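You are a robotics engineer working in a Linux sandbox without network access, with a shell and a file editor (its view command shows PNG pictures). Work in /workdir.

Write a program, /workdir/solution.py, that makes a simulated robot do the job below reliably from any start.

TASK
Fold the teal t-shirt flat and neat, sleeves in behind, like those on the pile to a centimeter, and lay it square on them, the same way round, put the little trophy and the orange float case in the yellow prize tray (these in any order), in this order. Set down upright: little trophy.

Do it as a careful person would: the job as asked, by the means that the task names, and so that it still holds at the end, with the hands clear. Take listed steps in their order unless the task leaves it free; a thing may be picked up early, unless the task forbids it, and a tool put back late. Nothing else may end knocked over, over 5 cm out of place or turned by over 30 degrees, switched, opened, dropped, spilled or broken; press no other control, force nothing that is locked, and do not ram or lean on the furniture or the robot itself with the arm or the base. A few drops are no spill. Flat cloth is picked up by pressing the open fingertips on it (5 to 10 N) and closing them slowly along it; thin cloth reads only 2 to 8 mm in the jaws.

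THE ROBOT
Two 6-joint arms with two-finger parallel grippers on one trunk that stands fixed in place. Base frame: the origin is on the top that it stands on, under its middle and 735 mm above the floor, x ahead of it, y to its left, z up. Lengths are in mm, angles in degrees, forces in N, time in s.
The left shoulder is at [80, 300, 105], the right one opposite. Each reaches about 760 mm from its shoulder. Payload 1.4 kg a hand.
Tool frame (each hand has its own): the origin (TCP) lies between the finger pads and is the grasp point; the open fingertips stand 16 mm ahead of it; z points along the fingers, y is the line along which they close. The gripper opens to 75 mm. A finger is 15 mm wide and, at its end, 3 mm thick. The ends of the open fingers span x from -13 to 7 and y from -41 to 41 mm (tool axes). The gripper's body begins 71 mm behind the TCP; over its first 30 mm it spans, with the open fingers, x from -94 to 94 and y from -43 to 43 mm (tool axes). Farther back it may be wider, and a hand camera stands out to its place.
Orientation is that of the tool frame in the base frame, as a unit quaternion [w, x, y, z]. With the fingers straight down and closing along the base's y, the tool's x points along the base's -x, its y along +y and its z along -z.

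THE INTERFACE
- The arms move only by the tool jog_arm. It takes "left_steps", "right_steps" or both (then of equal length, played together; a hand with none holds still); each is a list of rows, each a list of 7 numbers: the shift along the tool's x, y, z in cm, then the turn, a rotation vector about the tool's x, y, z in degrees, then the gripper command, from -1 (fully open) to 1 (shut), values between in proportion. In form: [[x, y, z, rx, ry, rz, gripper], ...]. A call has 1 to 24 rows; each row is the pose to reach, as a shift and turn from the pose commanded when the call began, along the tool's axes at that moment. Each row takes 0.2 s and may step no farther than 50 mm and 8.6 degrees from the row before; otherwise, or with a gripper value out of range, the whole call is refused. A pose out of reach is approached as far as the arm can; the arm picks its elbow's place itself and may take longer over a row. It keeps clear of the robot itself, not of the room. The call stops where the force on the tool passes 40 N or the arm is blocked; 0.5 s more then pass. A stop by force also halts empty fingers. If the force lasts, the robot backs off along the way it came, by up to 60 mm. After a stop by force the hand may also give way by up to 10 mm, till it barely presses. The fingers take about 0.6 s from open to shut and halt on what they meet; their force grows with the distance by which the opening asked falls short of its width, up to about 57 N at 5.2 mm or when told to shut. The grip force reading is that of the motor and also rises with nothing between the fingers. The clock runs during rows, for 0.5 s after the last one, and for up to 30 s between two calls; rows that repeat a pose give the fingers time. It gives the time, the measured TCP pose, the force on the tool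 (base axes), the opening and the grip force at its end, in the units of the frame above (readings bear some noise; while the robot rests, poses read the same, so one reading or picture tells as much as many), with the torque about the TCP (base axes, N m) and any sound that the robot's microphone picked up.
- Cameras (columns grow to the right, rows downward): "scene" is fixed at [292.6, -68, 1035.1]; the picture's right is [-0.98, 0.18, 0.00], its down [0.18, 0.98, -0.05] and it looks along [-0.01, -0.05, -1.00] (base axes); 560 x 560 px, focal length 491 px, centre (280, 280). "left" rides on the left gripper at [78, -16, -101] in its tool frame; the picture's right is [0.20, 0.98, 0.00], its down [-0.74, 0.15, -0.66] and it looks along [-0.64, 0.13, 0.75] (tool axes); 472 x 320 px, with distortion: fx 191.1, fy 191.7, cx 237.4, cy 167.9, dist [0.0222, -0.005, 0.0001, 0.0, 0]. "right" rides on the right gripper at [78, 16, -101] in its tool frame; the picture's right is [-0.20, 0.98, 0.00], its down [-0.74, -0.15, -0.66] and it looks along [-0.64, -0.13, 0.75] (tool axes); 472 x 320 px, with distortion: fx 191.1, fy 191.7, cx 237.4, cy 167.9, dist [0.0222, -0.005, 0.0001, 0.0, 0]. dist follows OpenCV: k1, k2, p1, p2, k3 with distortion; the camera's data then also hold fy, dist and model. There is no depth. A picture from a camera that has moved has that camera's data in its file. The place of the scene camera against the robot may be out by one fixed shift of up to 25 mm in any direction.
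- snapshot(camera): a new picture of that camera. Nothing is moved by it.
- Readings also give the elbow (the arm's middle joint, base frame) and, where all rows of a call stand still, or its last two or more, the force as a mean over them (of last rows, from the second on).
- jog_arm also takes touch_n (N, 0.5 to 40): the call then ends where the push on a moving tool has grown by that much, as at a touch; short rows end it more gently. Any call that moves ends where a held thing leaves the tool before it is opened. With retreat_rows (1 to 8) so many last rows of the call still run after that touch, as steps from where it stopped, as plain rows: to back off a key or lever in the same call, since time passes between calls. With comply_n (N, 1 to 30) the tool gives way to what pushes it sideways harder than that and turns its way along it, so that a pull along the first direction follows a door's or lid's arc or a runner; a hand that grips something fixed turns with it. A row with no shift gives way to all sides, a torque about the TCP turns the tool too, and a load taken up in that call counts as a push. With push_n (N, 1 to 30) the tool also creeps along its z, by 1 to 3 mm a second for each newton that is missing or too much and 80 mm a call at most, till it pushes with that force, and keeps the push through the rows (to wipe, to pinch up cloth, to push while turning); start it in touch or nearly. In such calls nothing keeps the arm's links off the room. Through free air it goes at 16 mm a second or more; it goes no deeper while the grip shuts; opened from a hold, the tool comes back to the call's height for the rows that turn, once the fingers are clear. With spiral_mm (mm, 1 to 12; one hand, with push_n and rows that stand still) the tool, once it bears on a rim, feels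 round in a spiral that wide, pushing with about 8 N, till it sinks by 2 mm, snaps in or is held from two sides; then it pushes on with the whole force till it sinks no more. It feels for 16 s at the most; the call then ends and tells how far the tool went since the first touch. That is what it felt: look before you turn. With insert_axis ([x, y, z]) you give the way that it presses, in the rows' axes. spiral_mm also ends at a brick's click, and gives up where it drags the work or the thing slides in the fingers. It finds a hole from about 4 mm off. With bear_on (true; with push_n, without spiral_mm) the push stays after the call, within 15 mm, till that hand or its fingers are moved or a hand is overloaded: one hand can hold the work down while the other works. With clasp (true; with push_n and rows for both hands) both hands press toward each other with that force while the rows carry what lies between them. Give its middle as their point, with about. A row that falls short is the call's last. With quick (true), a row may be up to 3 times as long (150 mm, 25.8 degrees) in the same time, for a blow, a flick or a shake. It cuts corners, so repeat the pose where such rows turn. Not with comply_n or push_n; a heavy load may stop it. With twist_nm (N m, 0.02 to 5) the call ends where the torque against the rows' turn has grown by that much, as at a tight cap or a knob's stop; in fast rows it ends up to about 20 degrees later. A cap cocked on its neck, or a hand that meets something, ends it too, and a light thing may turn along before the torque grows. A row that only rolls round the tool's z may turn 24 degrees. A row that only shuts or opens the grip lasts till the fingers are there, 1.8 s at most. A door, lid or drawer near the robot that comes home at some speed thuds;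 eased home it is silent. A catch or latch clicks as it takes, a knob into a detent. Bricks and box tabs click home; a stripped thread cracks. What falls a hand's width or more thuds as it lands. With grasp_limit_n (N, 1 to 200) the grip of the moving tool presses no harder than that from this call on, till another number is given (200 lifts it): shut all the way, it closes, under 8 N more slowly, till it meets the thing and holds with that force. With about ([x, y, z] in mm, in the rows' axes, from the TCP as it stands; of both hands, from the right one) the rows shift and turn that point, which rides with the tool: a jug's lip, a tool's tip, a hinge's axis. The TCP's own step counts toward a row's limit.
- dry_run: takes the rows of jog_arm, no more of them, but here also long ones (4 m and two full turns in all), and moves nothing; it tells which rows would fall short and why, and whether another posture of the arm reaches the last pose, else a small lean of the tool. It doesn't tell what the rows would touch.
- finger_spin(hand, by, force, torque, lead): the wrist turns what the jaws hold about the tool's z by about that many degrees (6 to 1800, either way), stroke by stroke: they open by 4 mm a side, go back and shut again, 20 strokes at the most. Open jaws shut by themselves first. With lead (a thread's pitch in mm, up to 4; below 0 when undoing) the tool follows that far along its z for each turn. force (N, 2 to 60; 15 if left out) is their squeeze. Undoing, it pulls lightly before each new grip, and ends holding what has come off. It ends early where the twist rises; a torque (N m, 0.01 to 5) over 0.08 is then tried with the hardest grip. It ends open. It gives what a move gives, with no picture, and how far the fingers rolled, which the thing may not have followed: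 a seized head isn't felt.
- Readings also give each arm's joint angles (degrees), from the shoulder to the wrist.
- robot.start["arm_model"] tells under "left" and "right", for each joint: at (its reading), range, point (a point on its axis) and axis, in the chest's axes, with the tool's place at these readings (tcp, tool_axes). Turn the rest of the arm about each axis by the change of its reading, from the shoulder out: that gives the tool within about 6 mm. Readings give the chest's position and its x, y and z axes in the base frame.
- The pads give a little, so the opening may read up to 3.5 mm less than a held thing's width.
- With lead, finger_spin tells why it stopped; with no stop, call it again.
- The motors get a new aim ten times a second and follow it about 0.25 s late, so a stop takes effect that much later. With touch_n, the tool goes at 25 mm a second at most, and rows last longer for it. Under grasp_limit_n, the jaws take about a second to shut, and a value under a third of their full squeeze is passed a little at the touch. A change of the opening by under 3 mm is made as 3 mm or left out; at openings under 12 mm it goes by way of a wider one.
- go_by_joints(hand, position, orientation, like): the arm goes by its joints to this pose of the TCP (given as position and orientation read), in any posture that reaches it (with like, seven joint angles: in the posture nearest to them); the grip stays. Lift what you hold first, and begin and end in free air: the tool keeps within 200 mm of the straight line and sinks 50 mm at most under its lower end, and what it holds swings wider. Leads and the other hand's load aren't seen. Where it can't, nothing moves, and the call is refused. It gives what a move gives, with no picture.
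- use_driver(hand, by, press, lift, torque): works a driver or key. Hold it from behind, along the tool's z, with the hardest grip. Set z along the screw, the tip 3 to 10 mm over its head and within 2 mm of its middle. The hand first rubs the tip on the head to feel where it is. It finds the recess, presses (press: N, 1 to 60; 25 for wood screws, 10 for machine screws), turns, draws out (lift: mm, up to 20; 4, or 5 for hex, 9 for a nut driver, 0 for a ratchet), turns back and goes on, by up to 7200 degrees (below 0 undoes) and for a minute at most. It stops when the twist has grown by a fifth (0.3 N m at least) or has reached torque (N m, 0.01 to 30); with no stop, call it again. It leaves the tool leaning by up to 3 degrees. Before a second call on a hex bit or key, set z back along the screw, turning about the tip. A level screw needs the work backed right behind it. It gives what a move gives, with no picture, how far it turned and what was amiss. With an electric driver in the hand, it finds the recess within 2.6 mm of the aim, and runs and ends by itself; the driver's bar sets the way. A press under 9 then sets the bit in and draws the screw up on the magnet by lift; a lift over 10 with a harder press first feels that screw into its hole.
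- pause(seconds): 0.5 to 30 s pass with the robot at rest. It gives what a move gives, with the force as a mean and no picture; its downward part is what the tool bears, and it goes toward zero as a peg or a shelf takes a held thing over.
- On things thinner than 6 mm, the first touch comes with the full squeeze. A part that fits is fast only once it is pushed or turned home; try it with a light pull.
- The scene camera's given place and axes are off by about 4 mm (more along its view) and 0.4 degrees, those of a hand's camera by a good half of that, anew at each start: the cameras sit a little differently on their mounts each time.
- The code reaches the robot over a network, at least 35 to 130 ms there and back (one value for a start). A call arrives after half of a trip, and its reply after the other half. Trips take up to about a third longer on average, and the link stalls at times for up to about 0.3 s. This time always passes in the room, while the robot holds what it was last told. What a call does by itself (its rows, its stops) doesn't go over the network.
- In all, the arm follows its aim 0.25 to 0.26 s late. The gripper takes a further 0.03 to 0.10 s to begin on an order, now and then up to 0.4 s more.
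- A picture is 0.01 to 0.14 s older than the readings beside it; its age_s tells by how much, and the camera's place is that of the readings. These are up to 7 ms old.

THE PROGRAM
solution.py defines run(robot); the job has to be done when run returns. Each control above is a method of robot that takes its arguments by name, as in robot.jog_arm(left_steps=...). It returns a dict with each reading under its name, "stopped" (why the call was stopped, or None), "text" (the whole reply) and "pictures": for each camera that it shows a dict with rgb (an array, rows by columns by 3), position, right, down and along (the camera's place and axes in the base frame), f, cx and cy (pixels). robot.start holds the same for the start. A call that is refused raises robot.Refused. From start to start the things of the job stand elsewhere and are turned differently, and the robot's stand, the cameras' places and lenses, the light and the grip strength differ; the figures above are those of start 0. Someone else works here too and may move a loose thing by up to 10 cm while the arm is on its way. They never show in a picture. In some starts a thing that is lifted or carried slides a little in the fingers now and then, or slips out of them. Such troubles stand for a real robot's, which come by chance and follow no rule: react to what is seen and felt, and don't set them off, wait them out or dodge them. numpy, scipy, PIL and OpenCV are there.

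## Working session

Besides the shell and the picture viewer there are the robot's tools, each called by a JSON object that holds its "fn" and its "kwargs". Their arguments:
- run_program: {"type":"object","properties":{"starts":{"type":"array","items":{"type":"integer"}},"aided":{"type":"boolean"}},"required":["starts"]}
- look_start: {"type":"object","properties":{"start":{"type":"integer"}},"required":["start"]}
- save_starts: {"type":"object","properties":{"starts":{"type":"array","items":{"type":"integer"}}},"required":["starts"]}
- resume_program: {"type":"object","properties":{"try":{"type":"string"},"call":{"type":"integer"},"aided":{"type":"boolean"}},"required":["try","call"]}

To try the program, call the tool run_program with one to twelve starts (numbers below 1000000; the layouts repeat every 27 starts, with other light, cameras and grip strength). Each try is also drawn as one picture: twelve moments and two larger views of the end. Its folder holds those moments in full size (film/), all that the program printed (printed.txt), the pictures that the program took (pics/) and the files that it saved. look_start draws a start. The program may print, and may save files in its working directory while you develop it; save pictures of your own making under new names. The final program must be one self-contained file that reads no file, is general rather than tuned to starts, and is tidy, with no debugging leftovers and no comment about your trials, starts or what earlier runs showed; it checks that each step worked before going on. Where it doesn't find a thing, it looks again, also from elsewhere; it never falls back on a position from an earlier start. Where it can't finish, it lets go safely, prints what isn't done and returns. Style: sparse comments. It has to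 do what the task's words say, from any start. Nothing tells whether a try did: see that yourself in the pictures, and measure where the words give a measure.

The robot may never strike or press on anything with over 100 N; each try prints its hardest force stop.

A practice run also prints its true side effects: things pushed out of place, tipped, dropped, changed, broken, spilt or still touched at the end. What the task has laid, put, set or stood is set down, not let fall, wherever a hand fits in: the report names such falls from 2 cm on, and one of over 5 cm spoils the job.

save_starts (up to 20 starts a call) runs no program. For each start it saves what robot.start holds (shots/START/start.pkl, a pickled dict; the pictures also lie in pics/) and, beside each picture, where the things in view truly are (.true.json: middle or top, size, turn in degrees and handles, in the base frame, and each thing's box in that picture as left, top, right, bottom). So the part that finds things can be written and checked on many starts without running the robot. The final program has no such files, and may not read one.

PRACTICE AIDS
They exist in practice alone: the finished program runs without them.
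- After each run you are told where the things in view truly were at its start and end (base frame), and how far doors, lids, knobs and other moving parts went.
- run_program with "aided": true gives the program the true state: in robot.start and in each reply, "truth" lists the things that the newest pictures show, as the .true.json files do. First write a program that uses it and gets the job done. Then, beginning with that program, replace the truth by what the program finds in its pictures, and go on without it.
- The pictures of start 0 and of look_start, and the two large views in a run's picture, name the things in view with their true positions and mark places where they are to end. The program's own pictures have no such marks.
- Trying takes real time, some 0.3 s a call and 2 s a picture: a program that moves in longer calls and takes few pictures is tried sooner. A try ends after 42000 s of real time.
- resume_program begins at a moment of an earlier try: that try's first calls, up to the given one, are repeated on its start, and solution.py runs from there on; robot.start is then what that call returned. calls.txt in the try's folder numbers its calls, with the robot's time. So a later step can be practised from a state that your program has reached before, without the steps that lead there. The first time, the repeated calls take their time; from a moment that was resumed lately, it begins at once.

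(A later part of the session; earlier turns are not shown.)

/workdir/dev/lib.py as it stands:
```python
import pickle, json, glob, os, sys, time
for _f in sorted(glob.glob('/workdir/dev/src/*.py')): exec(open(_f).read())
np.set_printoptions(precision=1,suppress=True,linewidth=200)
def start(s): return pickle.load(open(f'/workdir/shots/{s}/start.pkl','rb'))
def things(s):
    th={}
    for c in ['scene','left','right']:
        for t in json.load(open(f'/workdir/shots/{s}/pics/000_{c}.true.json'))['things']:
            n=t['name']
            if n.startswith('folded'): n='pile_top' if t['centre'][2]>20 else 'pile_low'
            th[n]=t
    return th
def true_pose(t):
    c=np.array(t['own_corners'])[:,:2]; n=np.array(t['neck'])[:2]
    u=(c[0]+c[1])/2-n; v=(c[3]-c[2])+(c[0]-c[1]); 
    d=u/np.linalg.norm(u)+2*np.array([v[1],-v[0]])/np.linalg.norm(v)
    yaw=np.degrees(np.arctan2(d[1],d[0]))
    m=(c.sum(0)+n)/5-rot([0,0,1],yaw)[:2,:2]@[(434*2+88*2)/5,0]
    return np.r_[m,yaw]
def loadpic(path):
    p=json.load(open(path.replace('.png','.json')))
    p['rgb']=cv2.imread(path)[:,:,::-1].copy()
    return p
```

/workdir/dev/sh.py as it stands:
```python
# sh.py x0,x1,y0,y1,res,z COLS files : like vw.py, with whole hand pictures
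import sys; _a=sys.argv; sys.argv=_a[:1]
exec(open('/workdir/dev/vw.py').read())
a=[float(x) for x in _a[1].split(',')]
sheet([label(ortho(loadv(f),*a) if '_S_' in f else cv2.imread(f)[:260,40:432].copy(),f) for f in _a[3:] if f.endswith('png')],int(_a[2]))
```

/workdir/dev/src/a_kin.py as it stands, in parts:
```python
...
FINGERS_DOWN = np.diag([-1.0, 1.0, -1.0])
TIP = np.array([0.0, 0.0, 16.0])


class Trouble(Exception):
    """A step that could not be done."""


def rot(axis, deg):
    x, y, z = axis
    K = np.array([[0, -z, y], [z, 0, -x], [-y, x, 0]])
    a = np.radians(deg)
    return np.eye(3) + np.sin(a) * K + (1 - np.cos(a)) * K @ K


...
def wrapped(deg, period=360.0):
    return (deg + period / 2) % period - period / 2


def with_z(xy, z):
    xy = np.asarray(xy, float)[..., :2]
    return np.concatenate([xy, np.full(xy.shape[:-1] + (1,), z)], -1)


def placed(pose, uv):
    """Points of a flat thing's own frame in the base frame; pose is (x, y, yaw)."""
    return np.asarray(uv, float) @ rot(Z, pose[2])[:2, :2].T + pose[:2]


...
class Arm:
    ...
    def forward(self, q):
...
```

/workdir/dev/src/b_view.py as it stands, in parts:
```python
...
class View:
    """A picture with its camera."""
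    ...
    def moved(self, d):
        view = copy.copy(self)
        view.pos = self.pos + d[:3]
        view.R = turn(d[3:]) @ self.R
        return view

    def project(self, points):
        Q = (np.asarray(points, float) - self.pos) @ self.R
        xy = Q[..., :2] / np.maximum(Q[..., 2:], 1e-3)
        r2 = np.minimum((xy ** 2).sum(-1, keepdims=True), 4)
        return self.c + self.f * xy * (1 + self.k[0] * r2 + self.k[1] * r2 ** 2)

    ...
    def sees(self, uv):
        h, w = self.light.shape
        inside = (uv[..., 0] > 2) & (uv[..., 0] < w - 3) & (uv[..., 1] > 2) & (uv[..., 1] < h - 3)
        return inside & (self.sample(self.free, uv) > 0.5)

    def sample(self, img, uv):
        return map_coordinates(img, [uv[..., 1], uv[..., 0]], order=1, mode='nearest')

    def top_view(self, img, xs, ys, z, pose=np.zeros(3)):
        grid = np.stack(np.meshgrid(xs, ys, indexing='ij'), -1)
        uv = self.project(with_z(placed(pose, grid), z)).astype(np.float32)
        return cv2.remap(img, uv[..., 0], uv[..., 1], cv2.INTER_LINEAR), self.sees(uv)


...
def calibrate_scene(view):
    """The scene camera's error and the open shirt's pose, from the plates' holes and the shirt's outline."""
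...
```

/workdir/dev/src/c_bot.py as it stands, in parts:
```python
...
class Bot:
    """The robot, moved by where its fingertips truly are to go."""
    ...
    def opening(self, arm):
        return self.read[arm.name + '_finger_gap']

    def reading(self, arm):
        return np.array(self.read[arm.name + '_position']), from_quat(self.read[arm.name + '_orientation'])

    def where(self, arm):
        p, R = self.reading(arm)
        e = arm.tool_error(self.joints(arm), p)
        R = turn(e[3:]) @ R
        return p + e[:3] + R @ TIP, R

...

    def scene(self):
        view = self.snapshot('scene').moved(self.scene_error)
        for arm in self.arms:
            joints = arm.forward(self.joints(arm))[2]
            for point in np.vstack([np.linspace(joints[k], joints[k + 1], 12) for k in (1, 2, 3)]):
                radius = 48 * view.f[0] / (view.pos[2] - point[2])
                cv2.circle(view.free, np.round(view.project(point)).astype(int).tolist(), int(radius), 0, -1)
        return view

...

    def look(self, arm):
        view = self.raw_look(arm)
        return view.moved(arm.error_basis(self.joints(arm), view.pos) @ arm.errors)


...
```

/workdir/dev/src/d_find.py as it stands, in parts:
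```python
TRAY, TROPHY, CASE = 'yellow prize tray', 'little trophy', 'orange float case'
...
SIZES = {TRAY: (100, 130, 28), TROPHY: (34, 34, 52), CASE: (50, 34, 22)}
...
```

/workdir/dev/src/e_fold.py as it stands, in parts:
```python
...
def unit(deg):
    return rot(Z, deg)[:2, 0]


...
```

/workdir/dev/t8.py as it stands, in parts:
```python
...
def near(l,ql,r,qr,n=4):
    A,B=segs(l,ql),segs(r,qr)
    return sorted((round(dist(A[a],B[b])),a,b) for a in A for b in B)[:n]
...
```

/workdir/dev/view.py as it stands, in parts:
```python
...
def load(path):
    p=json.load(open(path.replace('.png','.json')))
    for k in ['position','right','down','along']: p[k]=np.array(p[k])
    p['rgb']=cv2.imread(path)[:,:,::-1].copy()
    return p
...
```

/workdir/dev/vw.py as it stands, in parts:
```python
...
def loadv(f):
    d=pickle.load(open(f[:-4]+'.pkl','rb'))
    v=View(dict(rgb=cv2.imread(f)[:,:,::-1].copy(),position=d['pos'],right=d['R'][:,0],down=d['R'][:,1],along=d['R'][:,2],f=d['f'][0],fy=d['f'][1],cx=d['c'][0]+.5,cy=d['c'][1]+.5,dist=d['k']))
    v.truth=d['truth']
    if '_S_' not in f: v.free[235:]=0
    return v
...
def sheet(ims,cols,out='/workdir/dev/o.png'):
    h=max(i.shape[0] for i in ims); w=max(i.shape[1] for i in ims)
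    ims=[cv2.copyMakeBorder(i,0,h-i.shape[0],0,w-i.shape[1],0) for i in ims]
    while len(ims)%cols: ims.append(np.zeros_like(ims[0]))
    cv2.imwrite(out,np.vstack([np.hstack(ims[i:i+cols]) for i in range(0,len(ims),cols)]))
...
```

View /workdir/dev/o.png

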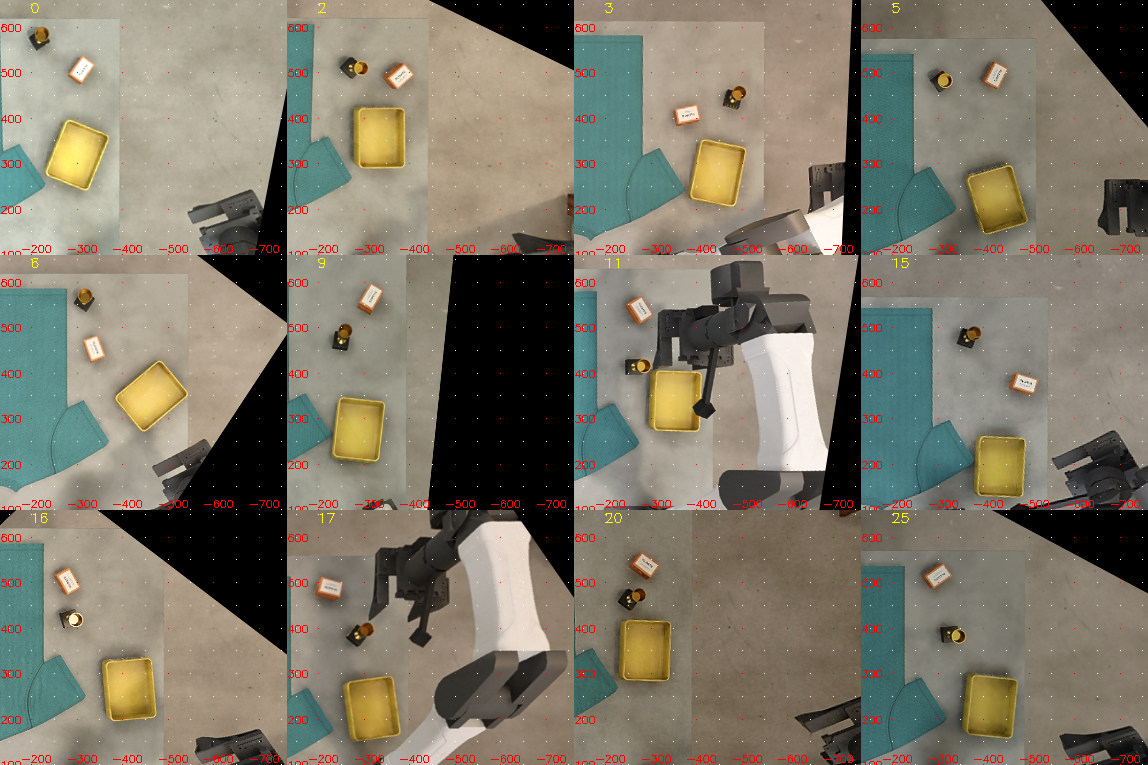

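```bash
cd /workdir; python3 dev/sh.py 20,560,-250,200,2,6 4 runs/022_start0/v/{21,27,28,30}*.png runs/022_start25/v/*close*.png runs/022_start16/v/*close_{trophy,case}*.png | head -3; ls runs/022_start25/v/*close*.png runs/022_start16/v/*close*.png | wc -l
```

```text
7[ WARN:0@0.493] global loadsave.cpp:275 findDecoder imread_('runs/022_start25/v/*close*.png'): can't open/read file: check file path/integrity
Traceback (most recent call last):
  File "/workdir/dev/sh.py", line 5, in <module>
    sheet([label(ortho(loadv(f),*a) if '_S_' in f else cv2.imread(f)[:260,40:432].copy(),f) for f in _a[3:] if f.endswith('png')],int(_a[2]))
                                                       ~~~~~~~~~~~~~^^^^^^^^^^^^^
TypeError: 'NoneType' object is not subscriptable
ls: cannot access 'runs/022_start25/v/*close*.png': No such file or directory
```

View /workdir/dev/o.png

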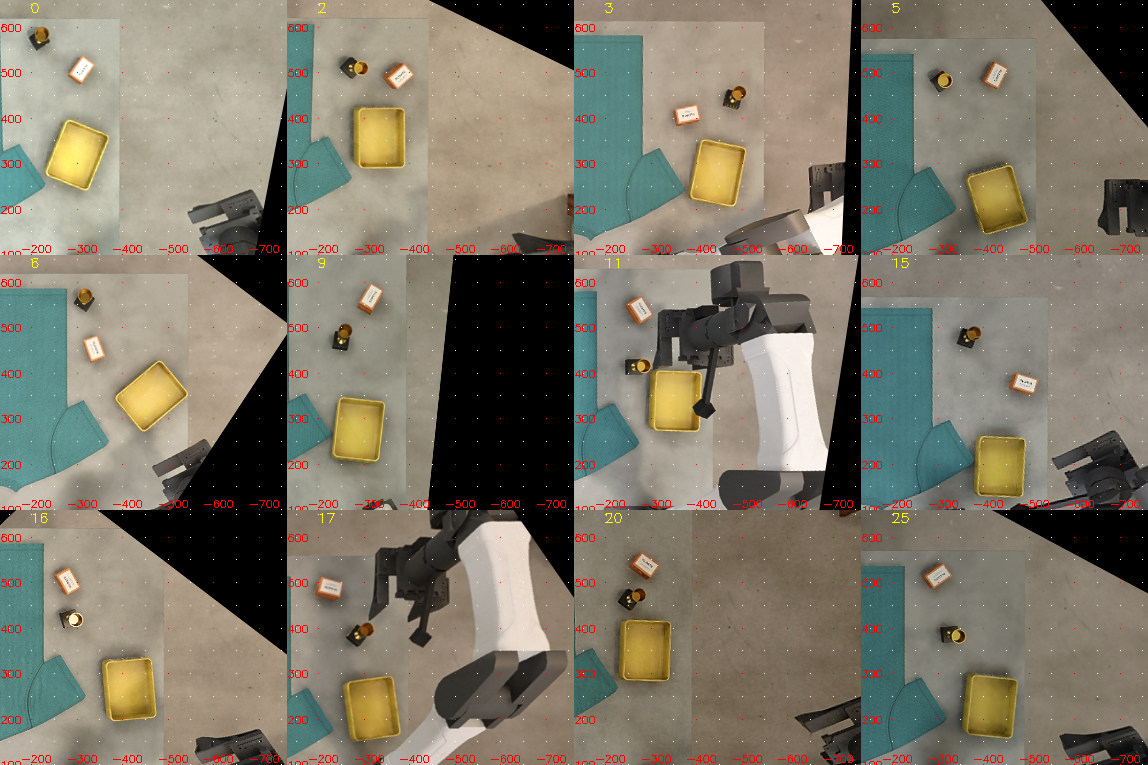

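```bash
cd /workdir; python3 dev/sh.py 20,560,-250,200,2,6 4 runs/022_start0/v/{21,27,28,30}*.png runs/022_start16/v/*close*.png runs/022_start0/v/31*.png && echo ok
```

```text
ok
```

View /workdir/dev/o.png

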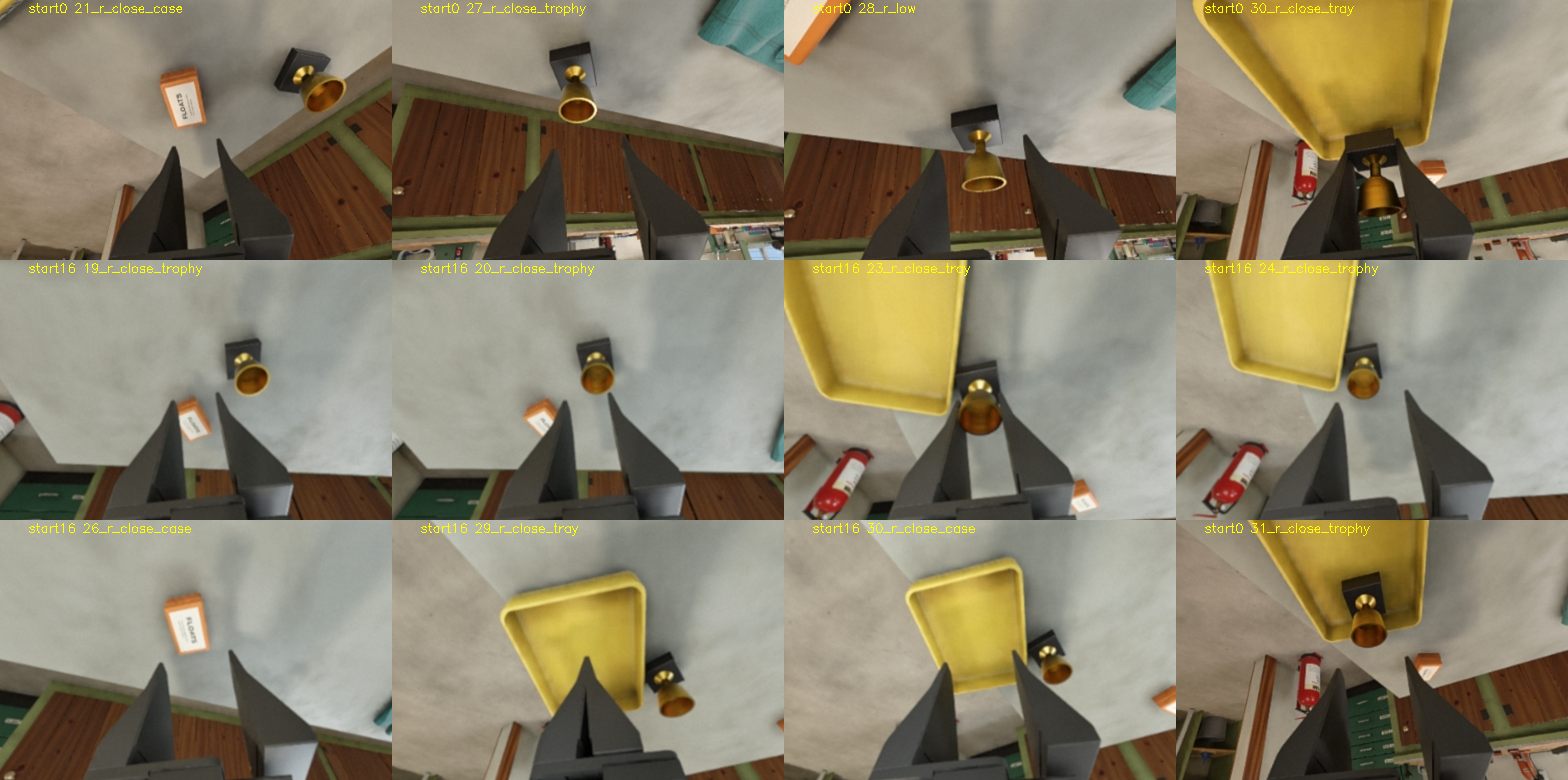

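```bash
cd /workdir; cat > /tmp/v2.py <<'E'
import sys; _a=sys.argv; sys.argv=_a[:1]
exec(open('/workdir/dev/vw.py').read())
def box(l,w,z0,z1,r=0):
    if not r: xy=np.array([(a*l/2,b*w/2) for a in(1,-1) for b in(1,-1)])
    else: xy=np.array([np.sign(unit(d))*[l/2-r,w/2-r]+r*unit(d) for d in np.arange(15,360,30)])
    return np.vstack([with_z(xy,z0),with_z(xy,z1)])
def ring(r,z): return with_z([r*unit(d) for d in range(0,360,30)],z)
M={TROPHY:[box(34,34,0,10),np.vstack([ring(14.5,52),ring(12,36),ring(7,27)]),np.vstack([ring(8,10),ring(3,27)])],CASE:[box(50,34,0,22),box(44,28,22,22)],TRAY:[box(100,130,0,28,8)]}
ims=[]
for f in ['0/v/21_r_close_case','0/v/27_r_close_trophy','0/v/28_r_low','16/v/20_r_close_trophy','16/v/30_r_close_case','0/v/31_r_close_trophy']:
    f='/workdir/runs/022_start'+f+'.png'; v=loadv(f); k=2
    im=cv2.resize(cv2.imread(f),None,fx=k,fy=k,interpolation=cv2.INTER_CUBIC)
    for t in v.truth:
        if t['name'] in M:
            pose=np.r_[t['centre'][:2],t['yaw']]; z0=t['centre'][2]-SIZES[t['name']][2]/2
            for p in M[t['name']]:
                uv=(v.project(np.c_[placed(pose,p[:,:2]),p[:,2]+z0])+.5)*k-.5
                cv2.polylines(im,[cv2.convexHull(np.round(uv*16).astype(np.int32))],1,(255,0,0),1,cv2.LINE_AA,4)
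    ims.append(im[:340,280:700])
sheet(ims,3)
E
python3 /tmp/v2.py; cat > /tmp/c.py <<'E'
import pickle
d=pickle.load(open('/workdir/runs/022_start0/v/21_r_close_case.pkl','rb'))
for t in d['all'].values(): print({k:v for k,v in t.items() if k!='box'}) if 'box' not in t['name'] and 'shirt' not in t['name'] else 0
E
python3 /tmp/c.py | cut -c1-250
```

```text
{'name': 'little trophy', 'centre': [573.0, -215.0, 26.0], 'size': [34.0, 34.0, 52.0], 'yaw': 122.0, 'tilt': 0, 'foot_top_z': [0.0, 52.0]}
{'name': 'orange float case', 'centre': [505.0, -306.0, 11.0], 'size': [50.0, 34.0, 22.0], 'yaw': 144.0, 'tilt': 0, 'foot_top_z': [0.0, 22.0]}
{'name': 'yellow prize tray', 'centre': [319.0, -295.0, 14.0], 'size': [100.0, 130.0, 28.0], 'yaw': 68.0, 'tilt': 0, 'foot_top_z': [0.0, 28.0]}
{'name': 'spoon case', 'centre': [392.0, 607.0, 8.0], 'size': [52.0, 30.0, 16.0], 'yaw': 82.0, 'tilt': 0, 'foot_top_z': [0.0, 16.0]}
{'name': 'jig case', 'centre': [482.0, 610.0, 8.0], 'size': [52.0, 34.0, 16.0], 'yaw': 96.0, 'tilt': 0, 'foot_top_z': [0.0, 16.0]}
{'name': 'sinker tin', 'centre': [302.0, 605.0, 8.0], 'size': [38.0, 38.0, 16.0], 'yaw': 90.0, 'tilt': 0, 'foot_top_z': [0.0, 16.0]}
```

View /workdir/dev/o.png

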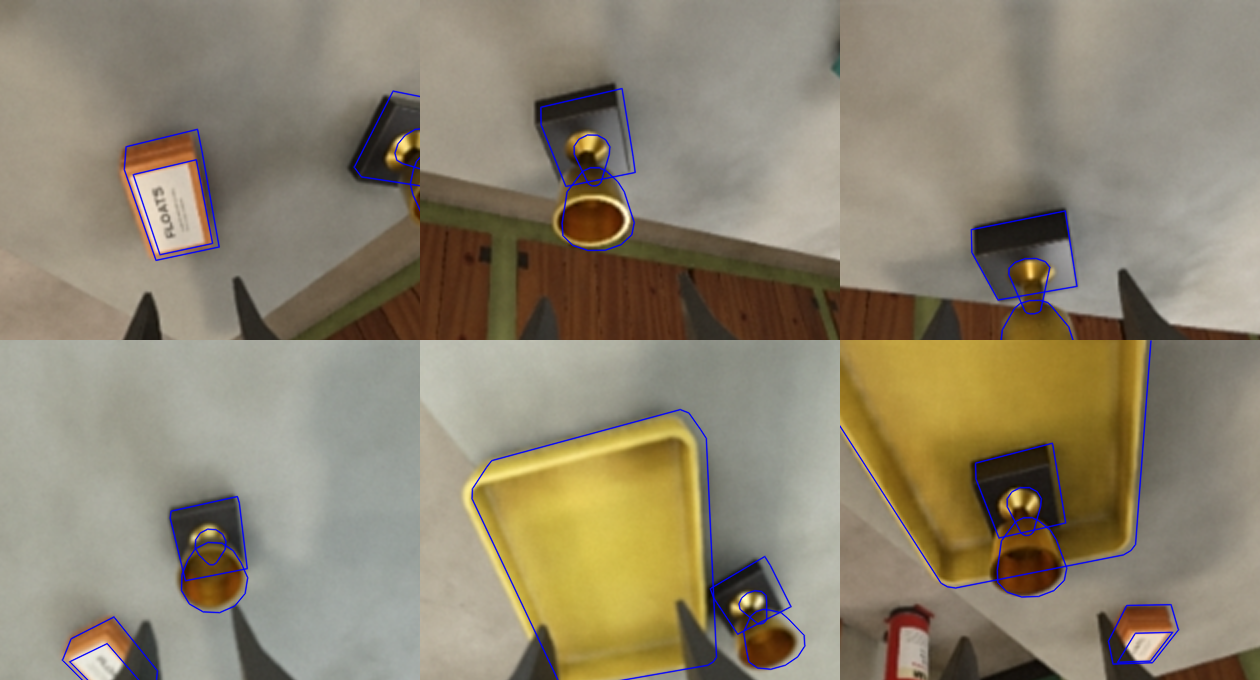

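```bash
cd /workdir; cp dev/src/d_find.py dev/d_find_old.txt; cat > dev/src/d_find.py <<'E'


TRAY, TROPHY, CASE = 'yellow prize tray', 'little trophy', 'orange float case'
SIZES = {TRAY: (100, 130, 28), TROPHY: (34, 34, 52), CASE: (50, 34, 22)}
TRAY_FLOOR = 4.0


def unit(deg):
    return rot(Z, deg)[:2, 0]


def block(length, width, low, high):
    return np.array([(a * length / 2, b * width / 2, z) for a in (1, -1) for b in (1, -1) for z in (low, high)], float)


def cone(*rings):
    return np.array([[*(r * unit(deg)), z] for r, z in rings for deg in range(0, 360, 30)])


# Convex parts, each with its colour; later ones hide earlier ones.
SHAPES = {TRAY: [('yellow', np.vstack([block(100, 118, 2, 28), block(88, 130, 2, 28)]))],
          TROPHY: [('black', block(34, 34, 0, 10)), ('gold', cone((7, 11), (3, 27))), ('gold', cone((7, 27), (12, 36), (14.5, 52)))],
          CASE: [('orange', block(50, 34, 0, 22)), ('white', block(42, 26, 22, 22))]}


def ramp(x, low, high):
    return np.clip((x - low) / (high - low), 0, 1)


def colour_votes(view, near):
    """For each colour, how much each pixel speaks for it (up to 1) or against it (down to -1)."""
    around = view.project(with_z([near[:2] + r * unit(deg) for r in (30, 50, 80, 110) for deg in range(0, 360, 10)], 0))
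    seen = view.sees(around)
    shade = view.light / np.percentile(view.sample(view.light, around[seen]) if seen.sum() > 9 else view.light, 60)
    r, g, b = np.moveaxis(view.rgb / (view.light[..., None] + 10), -1, 0)
    warm, red, dark = ramp(r - b, 0.28, 0.5), ramp(r - g, 0.14, 0.28), ramp(shade, 0.75, 0.45)
    bright = ramp(shade, 1.0, 1.15)
    votes = dict(yellow=2 * warm * ramp(r - g, 0.32, 0.22) - 1 + np.maximum(dark, red) * (1 - warm * ramp(r - g, 0.32, 0.22)),
                 orange=2 * red * ramp(shade, 0.45, 0.7) * ramp(r - g, 0.65, 0.5) - 1,
                 white=(1 - np.maximum(red, warm)) * (0.3 + 0.7 * bright - 1.3 * dark) - 0.5 * np.maximum(red, warm),
                 black=2 * dark * (1 - warm * ramp(view.light, 25, 60)) - 1,
                 gold=1.5 * np.maximum(warm, ramp(shade, 1.15, 1.35)) - 1 + 0.7 * dark * (1 - warm))
    return {colour: (vote * view.free).astype(np.float32) for colour, vote in votes.items()}


def fit_score(looks, parts, pose, floor, halo=0.0):
    """How well the pictures agree with the parts at a pose; with `halo`, like colours all round count against it."""
    total = weight = 0.0
    for view, votes in looks:
        corners = [view.project(np.c_[placed(pose, part[:, :2]), part[:, 2] + floor]) for _, part in parts]
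        low = np.clip(np.vstack(corners).min(0) - 6, 0, view.light.shape[::-1]).astype(int)
        high = np.clip(np.vstack(corners).max(0) + 7, 0, view.light.shape[::-1]).astype(int)
        if np.any(high - low < 4):
            continue
        window = np.s_[low[1]:high[1], low[0]:high[0]]
        labels = np.zeros((high - low)[::-1], np.uint8)
        for k, uv in enumerate(corners):
            cv2.fillConvexPoly(labels, cv2.convexHull(np.round((uv - low) * 16).astype(np.int32)), k + 1, shift=4)
        scale = (np.linalg.norm(view.pos - with_z(pose, 0)) / view.f[0]) if halo else view.pos[2] / view.f[0]
        total += scale * sum(votes[colour][window][labels == k + 1].sum() for k, (colour, _) in enumerate(parts))
        if halo:
            rim = (cv2.dilate(labels, np.ones((9, 9))) > 0) & (cv2.dilate(labels, np.ones((3, 3))) == 0)
            total -= scale * halo * np.maximum(votes[parts[0][0]][window][rim], 0).sum()
            weight += scale * max(view.free[window][labels > 0].sum(), 0.4 * np.sum(labels > 0))
    return total / max(weight, 1) if halo else total


def climb(score, pose, steps):
    best = score(pose)
    for step in steps:
        for _ in range(12):
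            tried = [pose + step * way for way in np.vstack([np.eye(3), -np.eye(3)]) * [1, 1, 2]]
            values = [score(other) for other in tried]
            if max(values) <= best:
                break
            best, pose = max(values), tried[np.argmax(values)]
    return best, pose


def locate(views, name, near, span, floor=0.0, parts=None):
    """The pose of a thing within `span` of a place, and how well it fits, up to 1."""
    parts = parts or SHAPES[name]
    looks = [(view, colour_votes(view, near)) for view in views]
    xs, ys = (at + np.arange(-span - 60, span + 61, 2.0) for at in near[:2])
    colour, size = parts[0][0], min(SIZES[name][:2])
    tops = [view.top_view(votes[colour], xs, ys, floor + parts[0][1][:, 2].mean()) for view, votes in looks]
    hits = sum(np.maximum(top, 0) * seen for top, seen in tops)
    spots = (cv2.GaussianBlur(hits, (0, 0), size / 6) - cv2.GaussianBlur(hits, (0, 0), size / 2.5))[30:-30, 30:-30]
    peaks = np.argwhere((spots == cv2.dilate(spots, np.ones((13, 13)))) & (spots > 0.25 * spots.max()))
    found = [(-1.0, np.array(near, float))]
    for i, j in sorted(peaks, key=lambda peak: -spots[tuple(peak)])[:8]:
        def score(pose):
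            return fit_score(looks, parts, pose, floor)

        rough = max((climb(score, np.array([xs[i + 30], ys[j + 30], yaw]), [size / 8]) for yaw in range(0, 180, 30)), key=lambda fit: fit[0])
        pose = climb(score, rough[1], [2, 1, 0.5])[1]
        found.append((fit_score(looks, parts, pose, floor, halo=1.0), pose))
    fit, pose = max(found, key=lambda fit: fit[0])
    return pose, fit
E
cat > /tmp/ev.py <<'E'
import sys; _a=sys.argv; sys.argv=_a[:1]
exec(open('/workdir/dev/vw.py').read())
from multiprocessing import Pool
def err(name,pose,t):
    return np.r_[pose[:2]-t['centre'][:2],wrapped(pose[2]-t['yaw'],90 if name==TROPHY else 180)]
def one(f):
    if isinstance(f,int):
        v=View(start(f)['pictures']['scene'])
        try: v=v.moved(calibrate_scene(v)[0])
        except Trouble: return f'{f} nocal'
        tr=things(f); s=f'{f:3d}'
    else:
        v=loadv(f); d=pickle.load(open(f[:-4]+'.pkl','rb')); tr={t['name']:t for t in d['all'].values()}; s=f.split('/')[-3]+f.split('/')[-1][:3]
        if d.get('free') is not None: v.free=d['free'].astype(np.float32)
    for name in SIZES:
        t0=time.time(); pose,fit=locate([v],name,np.array([400,-360,0.]),270)
        s+=f' | {err(name,pose,tr[name])} {fit:.2f}'.ljust(28)
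    return s+f' {time.time()-t0:.1f}s'
with Pool(8) as p: print('\n'.join(p.map(one,sorted(glob.glob('/workdir/runs/022*/v/01_S_survey.png'))+list(range(40)))))
E
nproc; python3 /tmp/ev.py
```

```text
2
022_start001_ | [ 0.5 -0.5  0. ] 0.88     | [ 2.  -0.5 -1. ] 0.40     | [ 2. -2.  0.] 0.60        0.7s
022_start1201_ | [ 2. -2.  1.] 0.85        | [ 2.8 -0.2  3.5] 0.45     | [ 1.  -2.2  1. ] 0.78     0.5s
022_start1501_ | [0. 1. 0.] 0.86           | [-0.2 -0.5 -1. ] 0.54     | [ 0.  -2.2  0. ] 0.62     0.8s
022_start1601_ | [-1.5 -1.   0. ] 0.91     | [ 1.2  1.2 -8.5] 0.25     | [ 0.8 -0.5  0. ] 0.81     0.9s
022_start201_ | [-1.  -1.5 -1. ] 0.92     | [ 2.2 -1.5 13. ] 0.54     | [ 0.2 -3.2 -1.5] 0.76     0.7s
022_start2001_ | [ 0.5 -0.5  0. ] 0.93     | [ 0.  -1.2 -2.5] 0.60     | [ 1.  -1.2  0.5] 0.71     1.6s
022_start2201_ | [ 0. -2.  0.] 0.94        | [ 0.2 -2.5 -4. ] 0.47     | [ 1.2 -3.5  1.5] 0.78     0.4s
022_start2501_ | [-1.5  0.   1. ] 0.90     | [ 0.2 -0.5 -2. ] 0.54     | [ 0.8 -1.2  0.5] 0.75     0.5s
022_start2601_ | [-1. -1.  1.] 0.94        | [0. 0. 2.] 0.51           | [ 0.5 -1.5  0. ] 0.78     0.4s
022_start601_ | [ 2.  -0.5  0. ] 0.92     | [ 0.5  0.  -2. ] 0.46     | [1.8 0.2 0. ] 0.78        0.2s
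022_start701_ | [ 0. -2.  0.] 0.91        | [0.2 1.  5.5] 0.45        | [ 0.2 -1.2  1. ] 0.77     0.7s
022_start901_ | [ 0.  -0.5  0. ] 0.93     | [-1.  0. -4.] 0.52        | [ 2.  -1.   1.5] 0.74     0.7s
  0 | [ 0.5 -0.5  0. ] 0.87     | [ 1.5 -1.5 -2. ] 0.40     | [ 1.5 -1.  -2. ] 0.58     0.6s
  1 | [-0.5 -1.  -1. ] 0.86     | [ 0.2  2.  10. ] 0.38     | [ 0.5 -1.8 -2. ] 0.66     0.7s
  2 | [ 0.  -2.5 -1. ] 0.74     | [ 1.5 -2.5  3.5] 0.54     | [ 18.2 -21.5 -42. ] 0.19  0.3s
  3 | [ 1.  -0.5  0. ] 0.91     | [ -1.2  -0.2 -11. ] 0.27  | [ 0.2 -1.   1. ] 0.77     0.4s
  4 | [10.5 -4.   0. ] 0.95     | [10.5 -4.8 -4. ] 0.57     | [11.  -5.8 -1.5] 0.83     0.6s
  5 | [1. 0. 0.] 0.89           | [ 1.8 -0.2  2.5] 0.47     | [ 1.5 -1.   0.5] 0.77     0.5s
  6 | [2. 0. 0.] 0.93           | [ 1.  0. -1.] 0.45        | [ 0.2 -0.2  1.5] 0.74     0.3s
  7 | [-0.5 -1.5  0. ] 0.92     | [-0.8  1.   5.5] 0.46     | [ 0.5 -2.2 -0.5] 0.74     0.3s
  8 | [ 1.  -0.5  1. ] 0.95     | [ 1.   1.2 -2.5] 0.28     | [ 3.2 -1.   1. ] 0.85     0.4s
  9 | [ 1. -1. -1.] 0.92        | [ 0.5 -1.  -2.5] 0.51     | [ 1.8 -1.   1.5] 0.73     0.4s
 10 | [ 0. -2. -1.] 0.49        | [ 1.  -0.5  6. ] 0.43     | [ 0.8 -1.2 -0.5] 0.77     0.4s
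 11 | [1.  0.5 0. ] 0.89        | [ -89. -159.   44.] 0.04  | [ 1.2 -0.5 -1.5] 0.83     0.8s
 12 | [ 4. -1.  0.] 0.85        | [ 2.2 -0.2  2. ] 0.44     | [ 1.  -1.8  0. ] 0.78     0.5s
 13 | [ 0.5 -2.  -1. ] 0.85     | [ 1.5 -0.5 -2. ] 0.23     | [ 1.5 -1.2 -1. ] 0.79     1.5s
 14 | [ 0.5 -1.   0. ] 0.88     | [  1.    4.5 -15. ] -0.03 | [ 0.8  0.  -1. ] 0.70     1.0s
 15 | [-1.   1.5 -1. ] 0.85     | [-0.2 -1.  -1.5] 0.54     | [ 0.  -1.2  0. ] 0.60     0.6s
 16 | [-3.5  9.  -8. ] 0.24     | [-143.   -94.2   27. ] 0.45 | [ 1.2 -0.5  0. ] 0.44     0.3s
 17 | [ 1. -1. -1.] 0.94        | [-109.8 -348.5   -6. ] 0.03 | [ 2. -1.  1.] 0.85        0.6s
 18 | [2.5 1.  0. ] 0.82        | [ 2.8  2.  -1.5] 0.16     | [2.2 0.2 0.5] 0.71        0.6s
 19 | [-0.5 -0.5 -1. ] 0.95     | [ 0.2 -1.  -2. ] 0.61     | [ 0.5 -2.   1.5] 0.86     0.5s
 20 | [ 0.  -0.5  0. ] 0.92     | [-0.2  1.  -6.5] 0.50     | [ 0.8 -2.  -2. ] 0.59     1.1s
 21 | [-0.5  0.   0. ] 0.93     | [0.  0.8 8. ] 0.23        | [ 0.2 -1.2  1. ] 0.77     0.3s
 22 | [ 0. -2. -1.] 0.94        | [ 0.2 -1.5 -1. ] 0.46     | [ 0.8 -4.   0. ] 0.77     0.6s
 23 | [ 1.   0.5 -1. ] 0.91     | [-1.5 12.5  6. ] 0.09     | [ 27.5 -19.5 -24.5] -0.14 0.5s
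 24 | [ 1.  -1.5  1. ] 0.67     | [-229.2 -138.2   24.5] 0.44 | [-277.5   24.5  -87. ] 0.13 0.7s
 25 | [-0.5  2.   1. ] 0.81     | [-110.8  -76.2   38. ] 0.45 | [ 0.8 -1.2  0.5] 0.78     0.5s
 26 | [ 0.  -0.5  0. ] 0.89     | [-137.5 -360.8   30.5] 0.46 | [ 0.5 -1.5  0. ] 0.78     0.8s
 27 | [0. 0. 0.] 0.89           | [ 1.2 -1.5  2. ] 0.53     | [ 0.8 -1.8  2. ] 0.71     0.4s
 28 | [ 0. -1.  1.] 0.90        | [0.5 0.  2. ] 0.39        | [ 1.2 -1.5 -1.5] 0.74     0.6s
 29 | [ 0. -2.  0.] 0.67        | [ 1.  -1.5  1. ] 0.52     | [ 10.8 -21.  -42. ] 0.24  0.3s
 30 | [1.5 0.  1. ] 0.71        | [ 0.8 -0.5  3. ] 0.53     | [-0.8 -1.2  1. ] 0.56     0.3s
 31 | [ 1.5 -1.   0. ] 0.94     | [ 0.8  2.8 -7. ] 0.28     | [ 1.  -3.2 -0.5] 0.78     0.3s
 32 | [ 1. -1. -1.] 0.94        | [ 1.5 -1.5 -1.5] 0.45     | [ 1.5 -1.2 -0.5] 0.72     0.6s
 33 | [ 1.  -0.5  0. ] 0.92     | [ 0.5 -0.5 -1.5] 0.49     | [0.2 0.2 0.5] 0.72        0.2s
 34 | [ 0. -1.  0.] 0.89        | [ 0. -1.  3.] 0.57        | [-0.5 -1.   1. ] 0.73     0.5s
 35 | [ 0.5 -1.5  0. ] 0.96     | [-0.5 -0.8 -4.5] 0.46     | [ 2.  -1.5 -0.5] 0.75     0.2s
 36 | [-0.5 -1.  -1. ] 0.94     | [-0.8 -0.5 -0.5] 0.55     | [ 1.5 -1.   1. ] 0.76     0.3s
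 37 | [0. 0. 0.] 0.84           | [-290.  -304.8   -8.5] -0.01 | [-191.5  -84.5    1. ] 0.17 0.1s
 38 | [1.5 1.  0. ] 0.89        | [ -85.  -160.5  -45. ] 0.09 | [1.  0.8 1. ] 0.80        0.2s
 39 | [ 1.5 -1.5  0. ] 0.92     | [-327.8 -312.8  -31. ] 0.50 | [ 2.  -0.5 -0.5] 0.81     0.2s
```

```bash
cd /workdir; python3 - <<'E'
import re
p='dev/src/c_bot.py'; s=open(p).read()
a=s.index('    def scene(self):'); b=s.index('    def look(self, arm):')
s=s[:a]+'''    def hide_fingers(self, view, arm, tcp, R):
        for side in (1, -1):
            view.hide((FINGER + [0, self.opening(arm) / 2, 0]) * [1, side, 1] @ R.T + tcp)

    def scene(self):
        view = self.snapshot('scene').moved(self.scene_error)
        for arm in self.arms:
            tcp, R, joints, _ = arm.forward(self.joints(arm))
            for point in np.vstack([np.linspace(joints[k], joints[k + 1], 12) for k in (1, 2, 3, 4)]):
                radius = 48 * view.f[0] / (view.pos[2] - point[2])
                cv2.circle(view.free, np.round(view.project(point)).astype(int).tolist(), int(radius), 0, -1)
            tip, R = self.where(arm)
            for part in HAND:
                view.hide((part - TIP) @ R.T + tip)
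            self.hide_fingers(view, arm, tip - R @ TIP, R)
        return view

    def raw_look(self, arm):
        view = self.snapshot(arm.name)
        view.free[235:] = 0
        self.hide_fingers(view, arm, *self.reading(arm))
        return view

'''+s[b:]
open(p,'w').write(s)
p='dev/src/b_view.py'; s=open(p).read()
s=s.replace('''    def sample(self, img, uv):''','''    def hide(self, corners):
        cv2.fillConvexPoly(self.free, cv2.convexHull(np.round(self.project(corners)).astype(np.int32)), 0)

    def sample(self, img, uv):''')
open(p,'w').write(s)
p='dev/src/a_kin.py'; s=open(p).read()
s=s.replace('''TIP = np.array([0.0, 0.0, 16.0])
''','''TIP = np.array([0.0, 0.0, 16.0])
# Hulls in the tool frame: a shut finger, the gripper's body and its camera.
FINGER = np.array([(x, y, z) for xs, ys, z in (((-9, 9), (-3, 6), 19), ((-24, 24), (-3, 33), -50)) for x in xs for y in ys], float)
HAND = [np.array([(x, y, z) for x in xs for y in ys for z in zs], float)
        for xs, ys, zs in (((-48, 48), (-58, 58), (-175, -50)), ((40, 102), (-36, 36), (-135, -75)))]
''')
open(p,'w').write(s)
E
cat > /tmp/v3.py <<'E'
import sys; _a=sys.argv; sys.argv=_a[:1]
exec(open('/workdir/dev/vw.py').read())
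class R:
    def __init__(s,n): s.start=start(n)
    def snapshot(s,camera): return s.start
ims=[]
for n in (11,17,16):
    b=Bot(R(n)); b.scene_error=calibrate_scene(b.snapshot('scene'))[0]
    for v in (b.scene(),)+((b.raw_look(b.right),) if n==11 else (b.raw_look(b.left),)):
        im=v.rgb[:,:,::-1].copy(); cs,_=cv2.findContours((v.free==0).astype(np.uint8),cv2.RETR_LIST,cv2.CHAIN_APPROX_NONE); cv2.drawContours(im,cs,-1,(0,0,255),1); ims.append(im)
cv2.imwrite('/workdir/dev/o.png',np.vstack([np.hstack([cv2.resize(i,(472,472)) for i in ims[::2]]),np.hstack(ims[1::2])]))
E
python3 /tmp/v3.py
```

```text
(no output)
```

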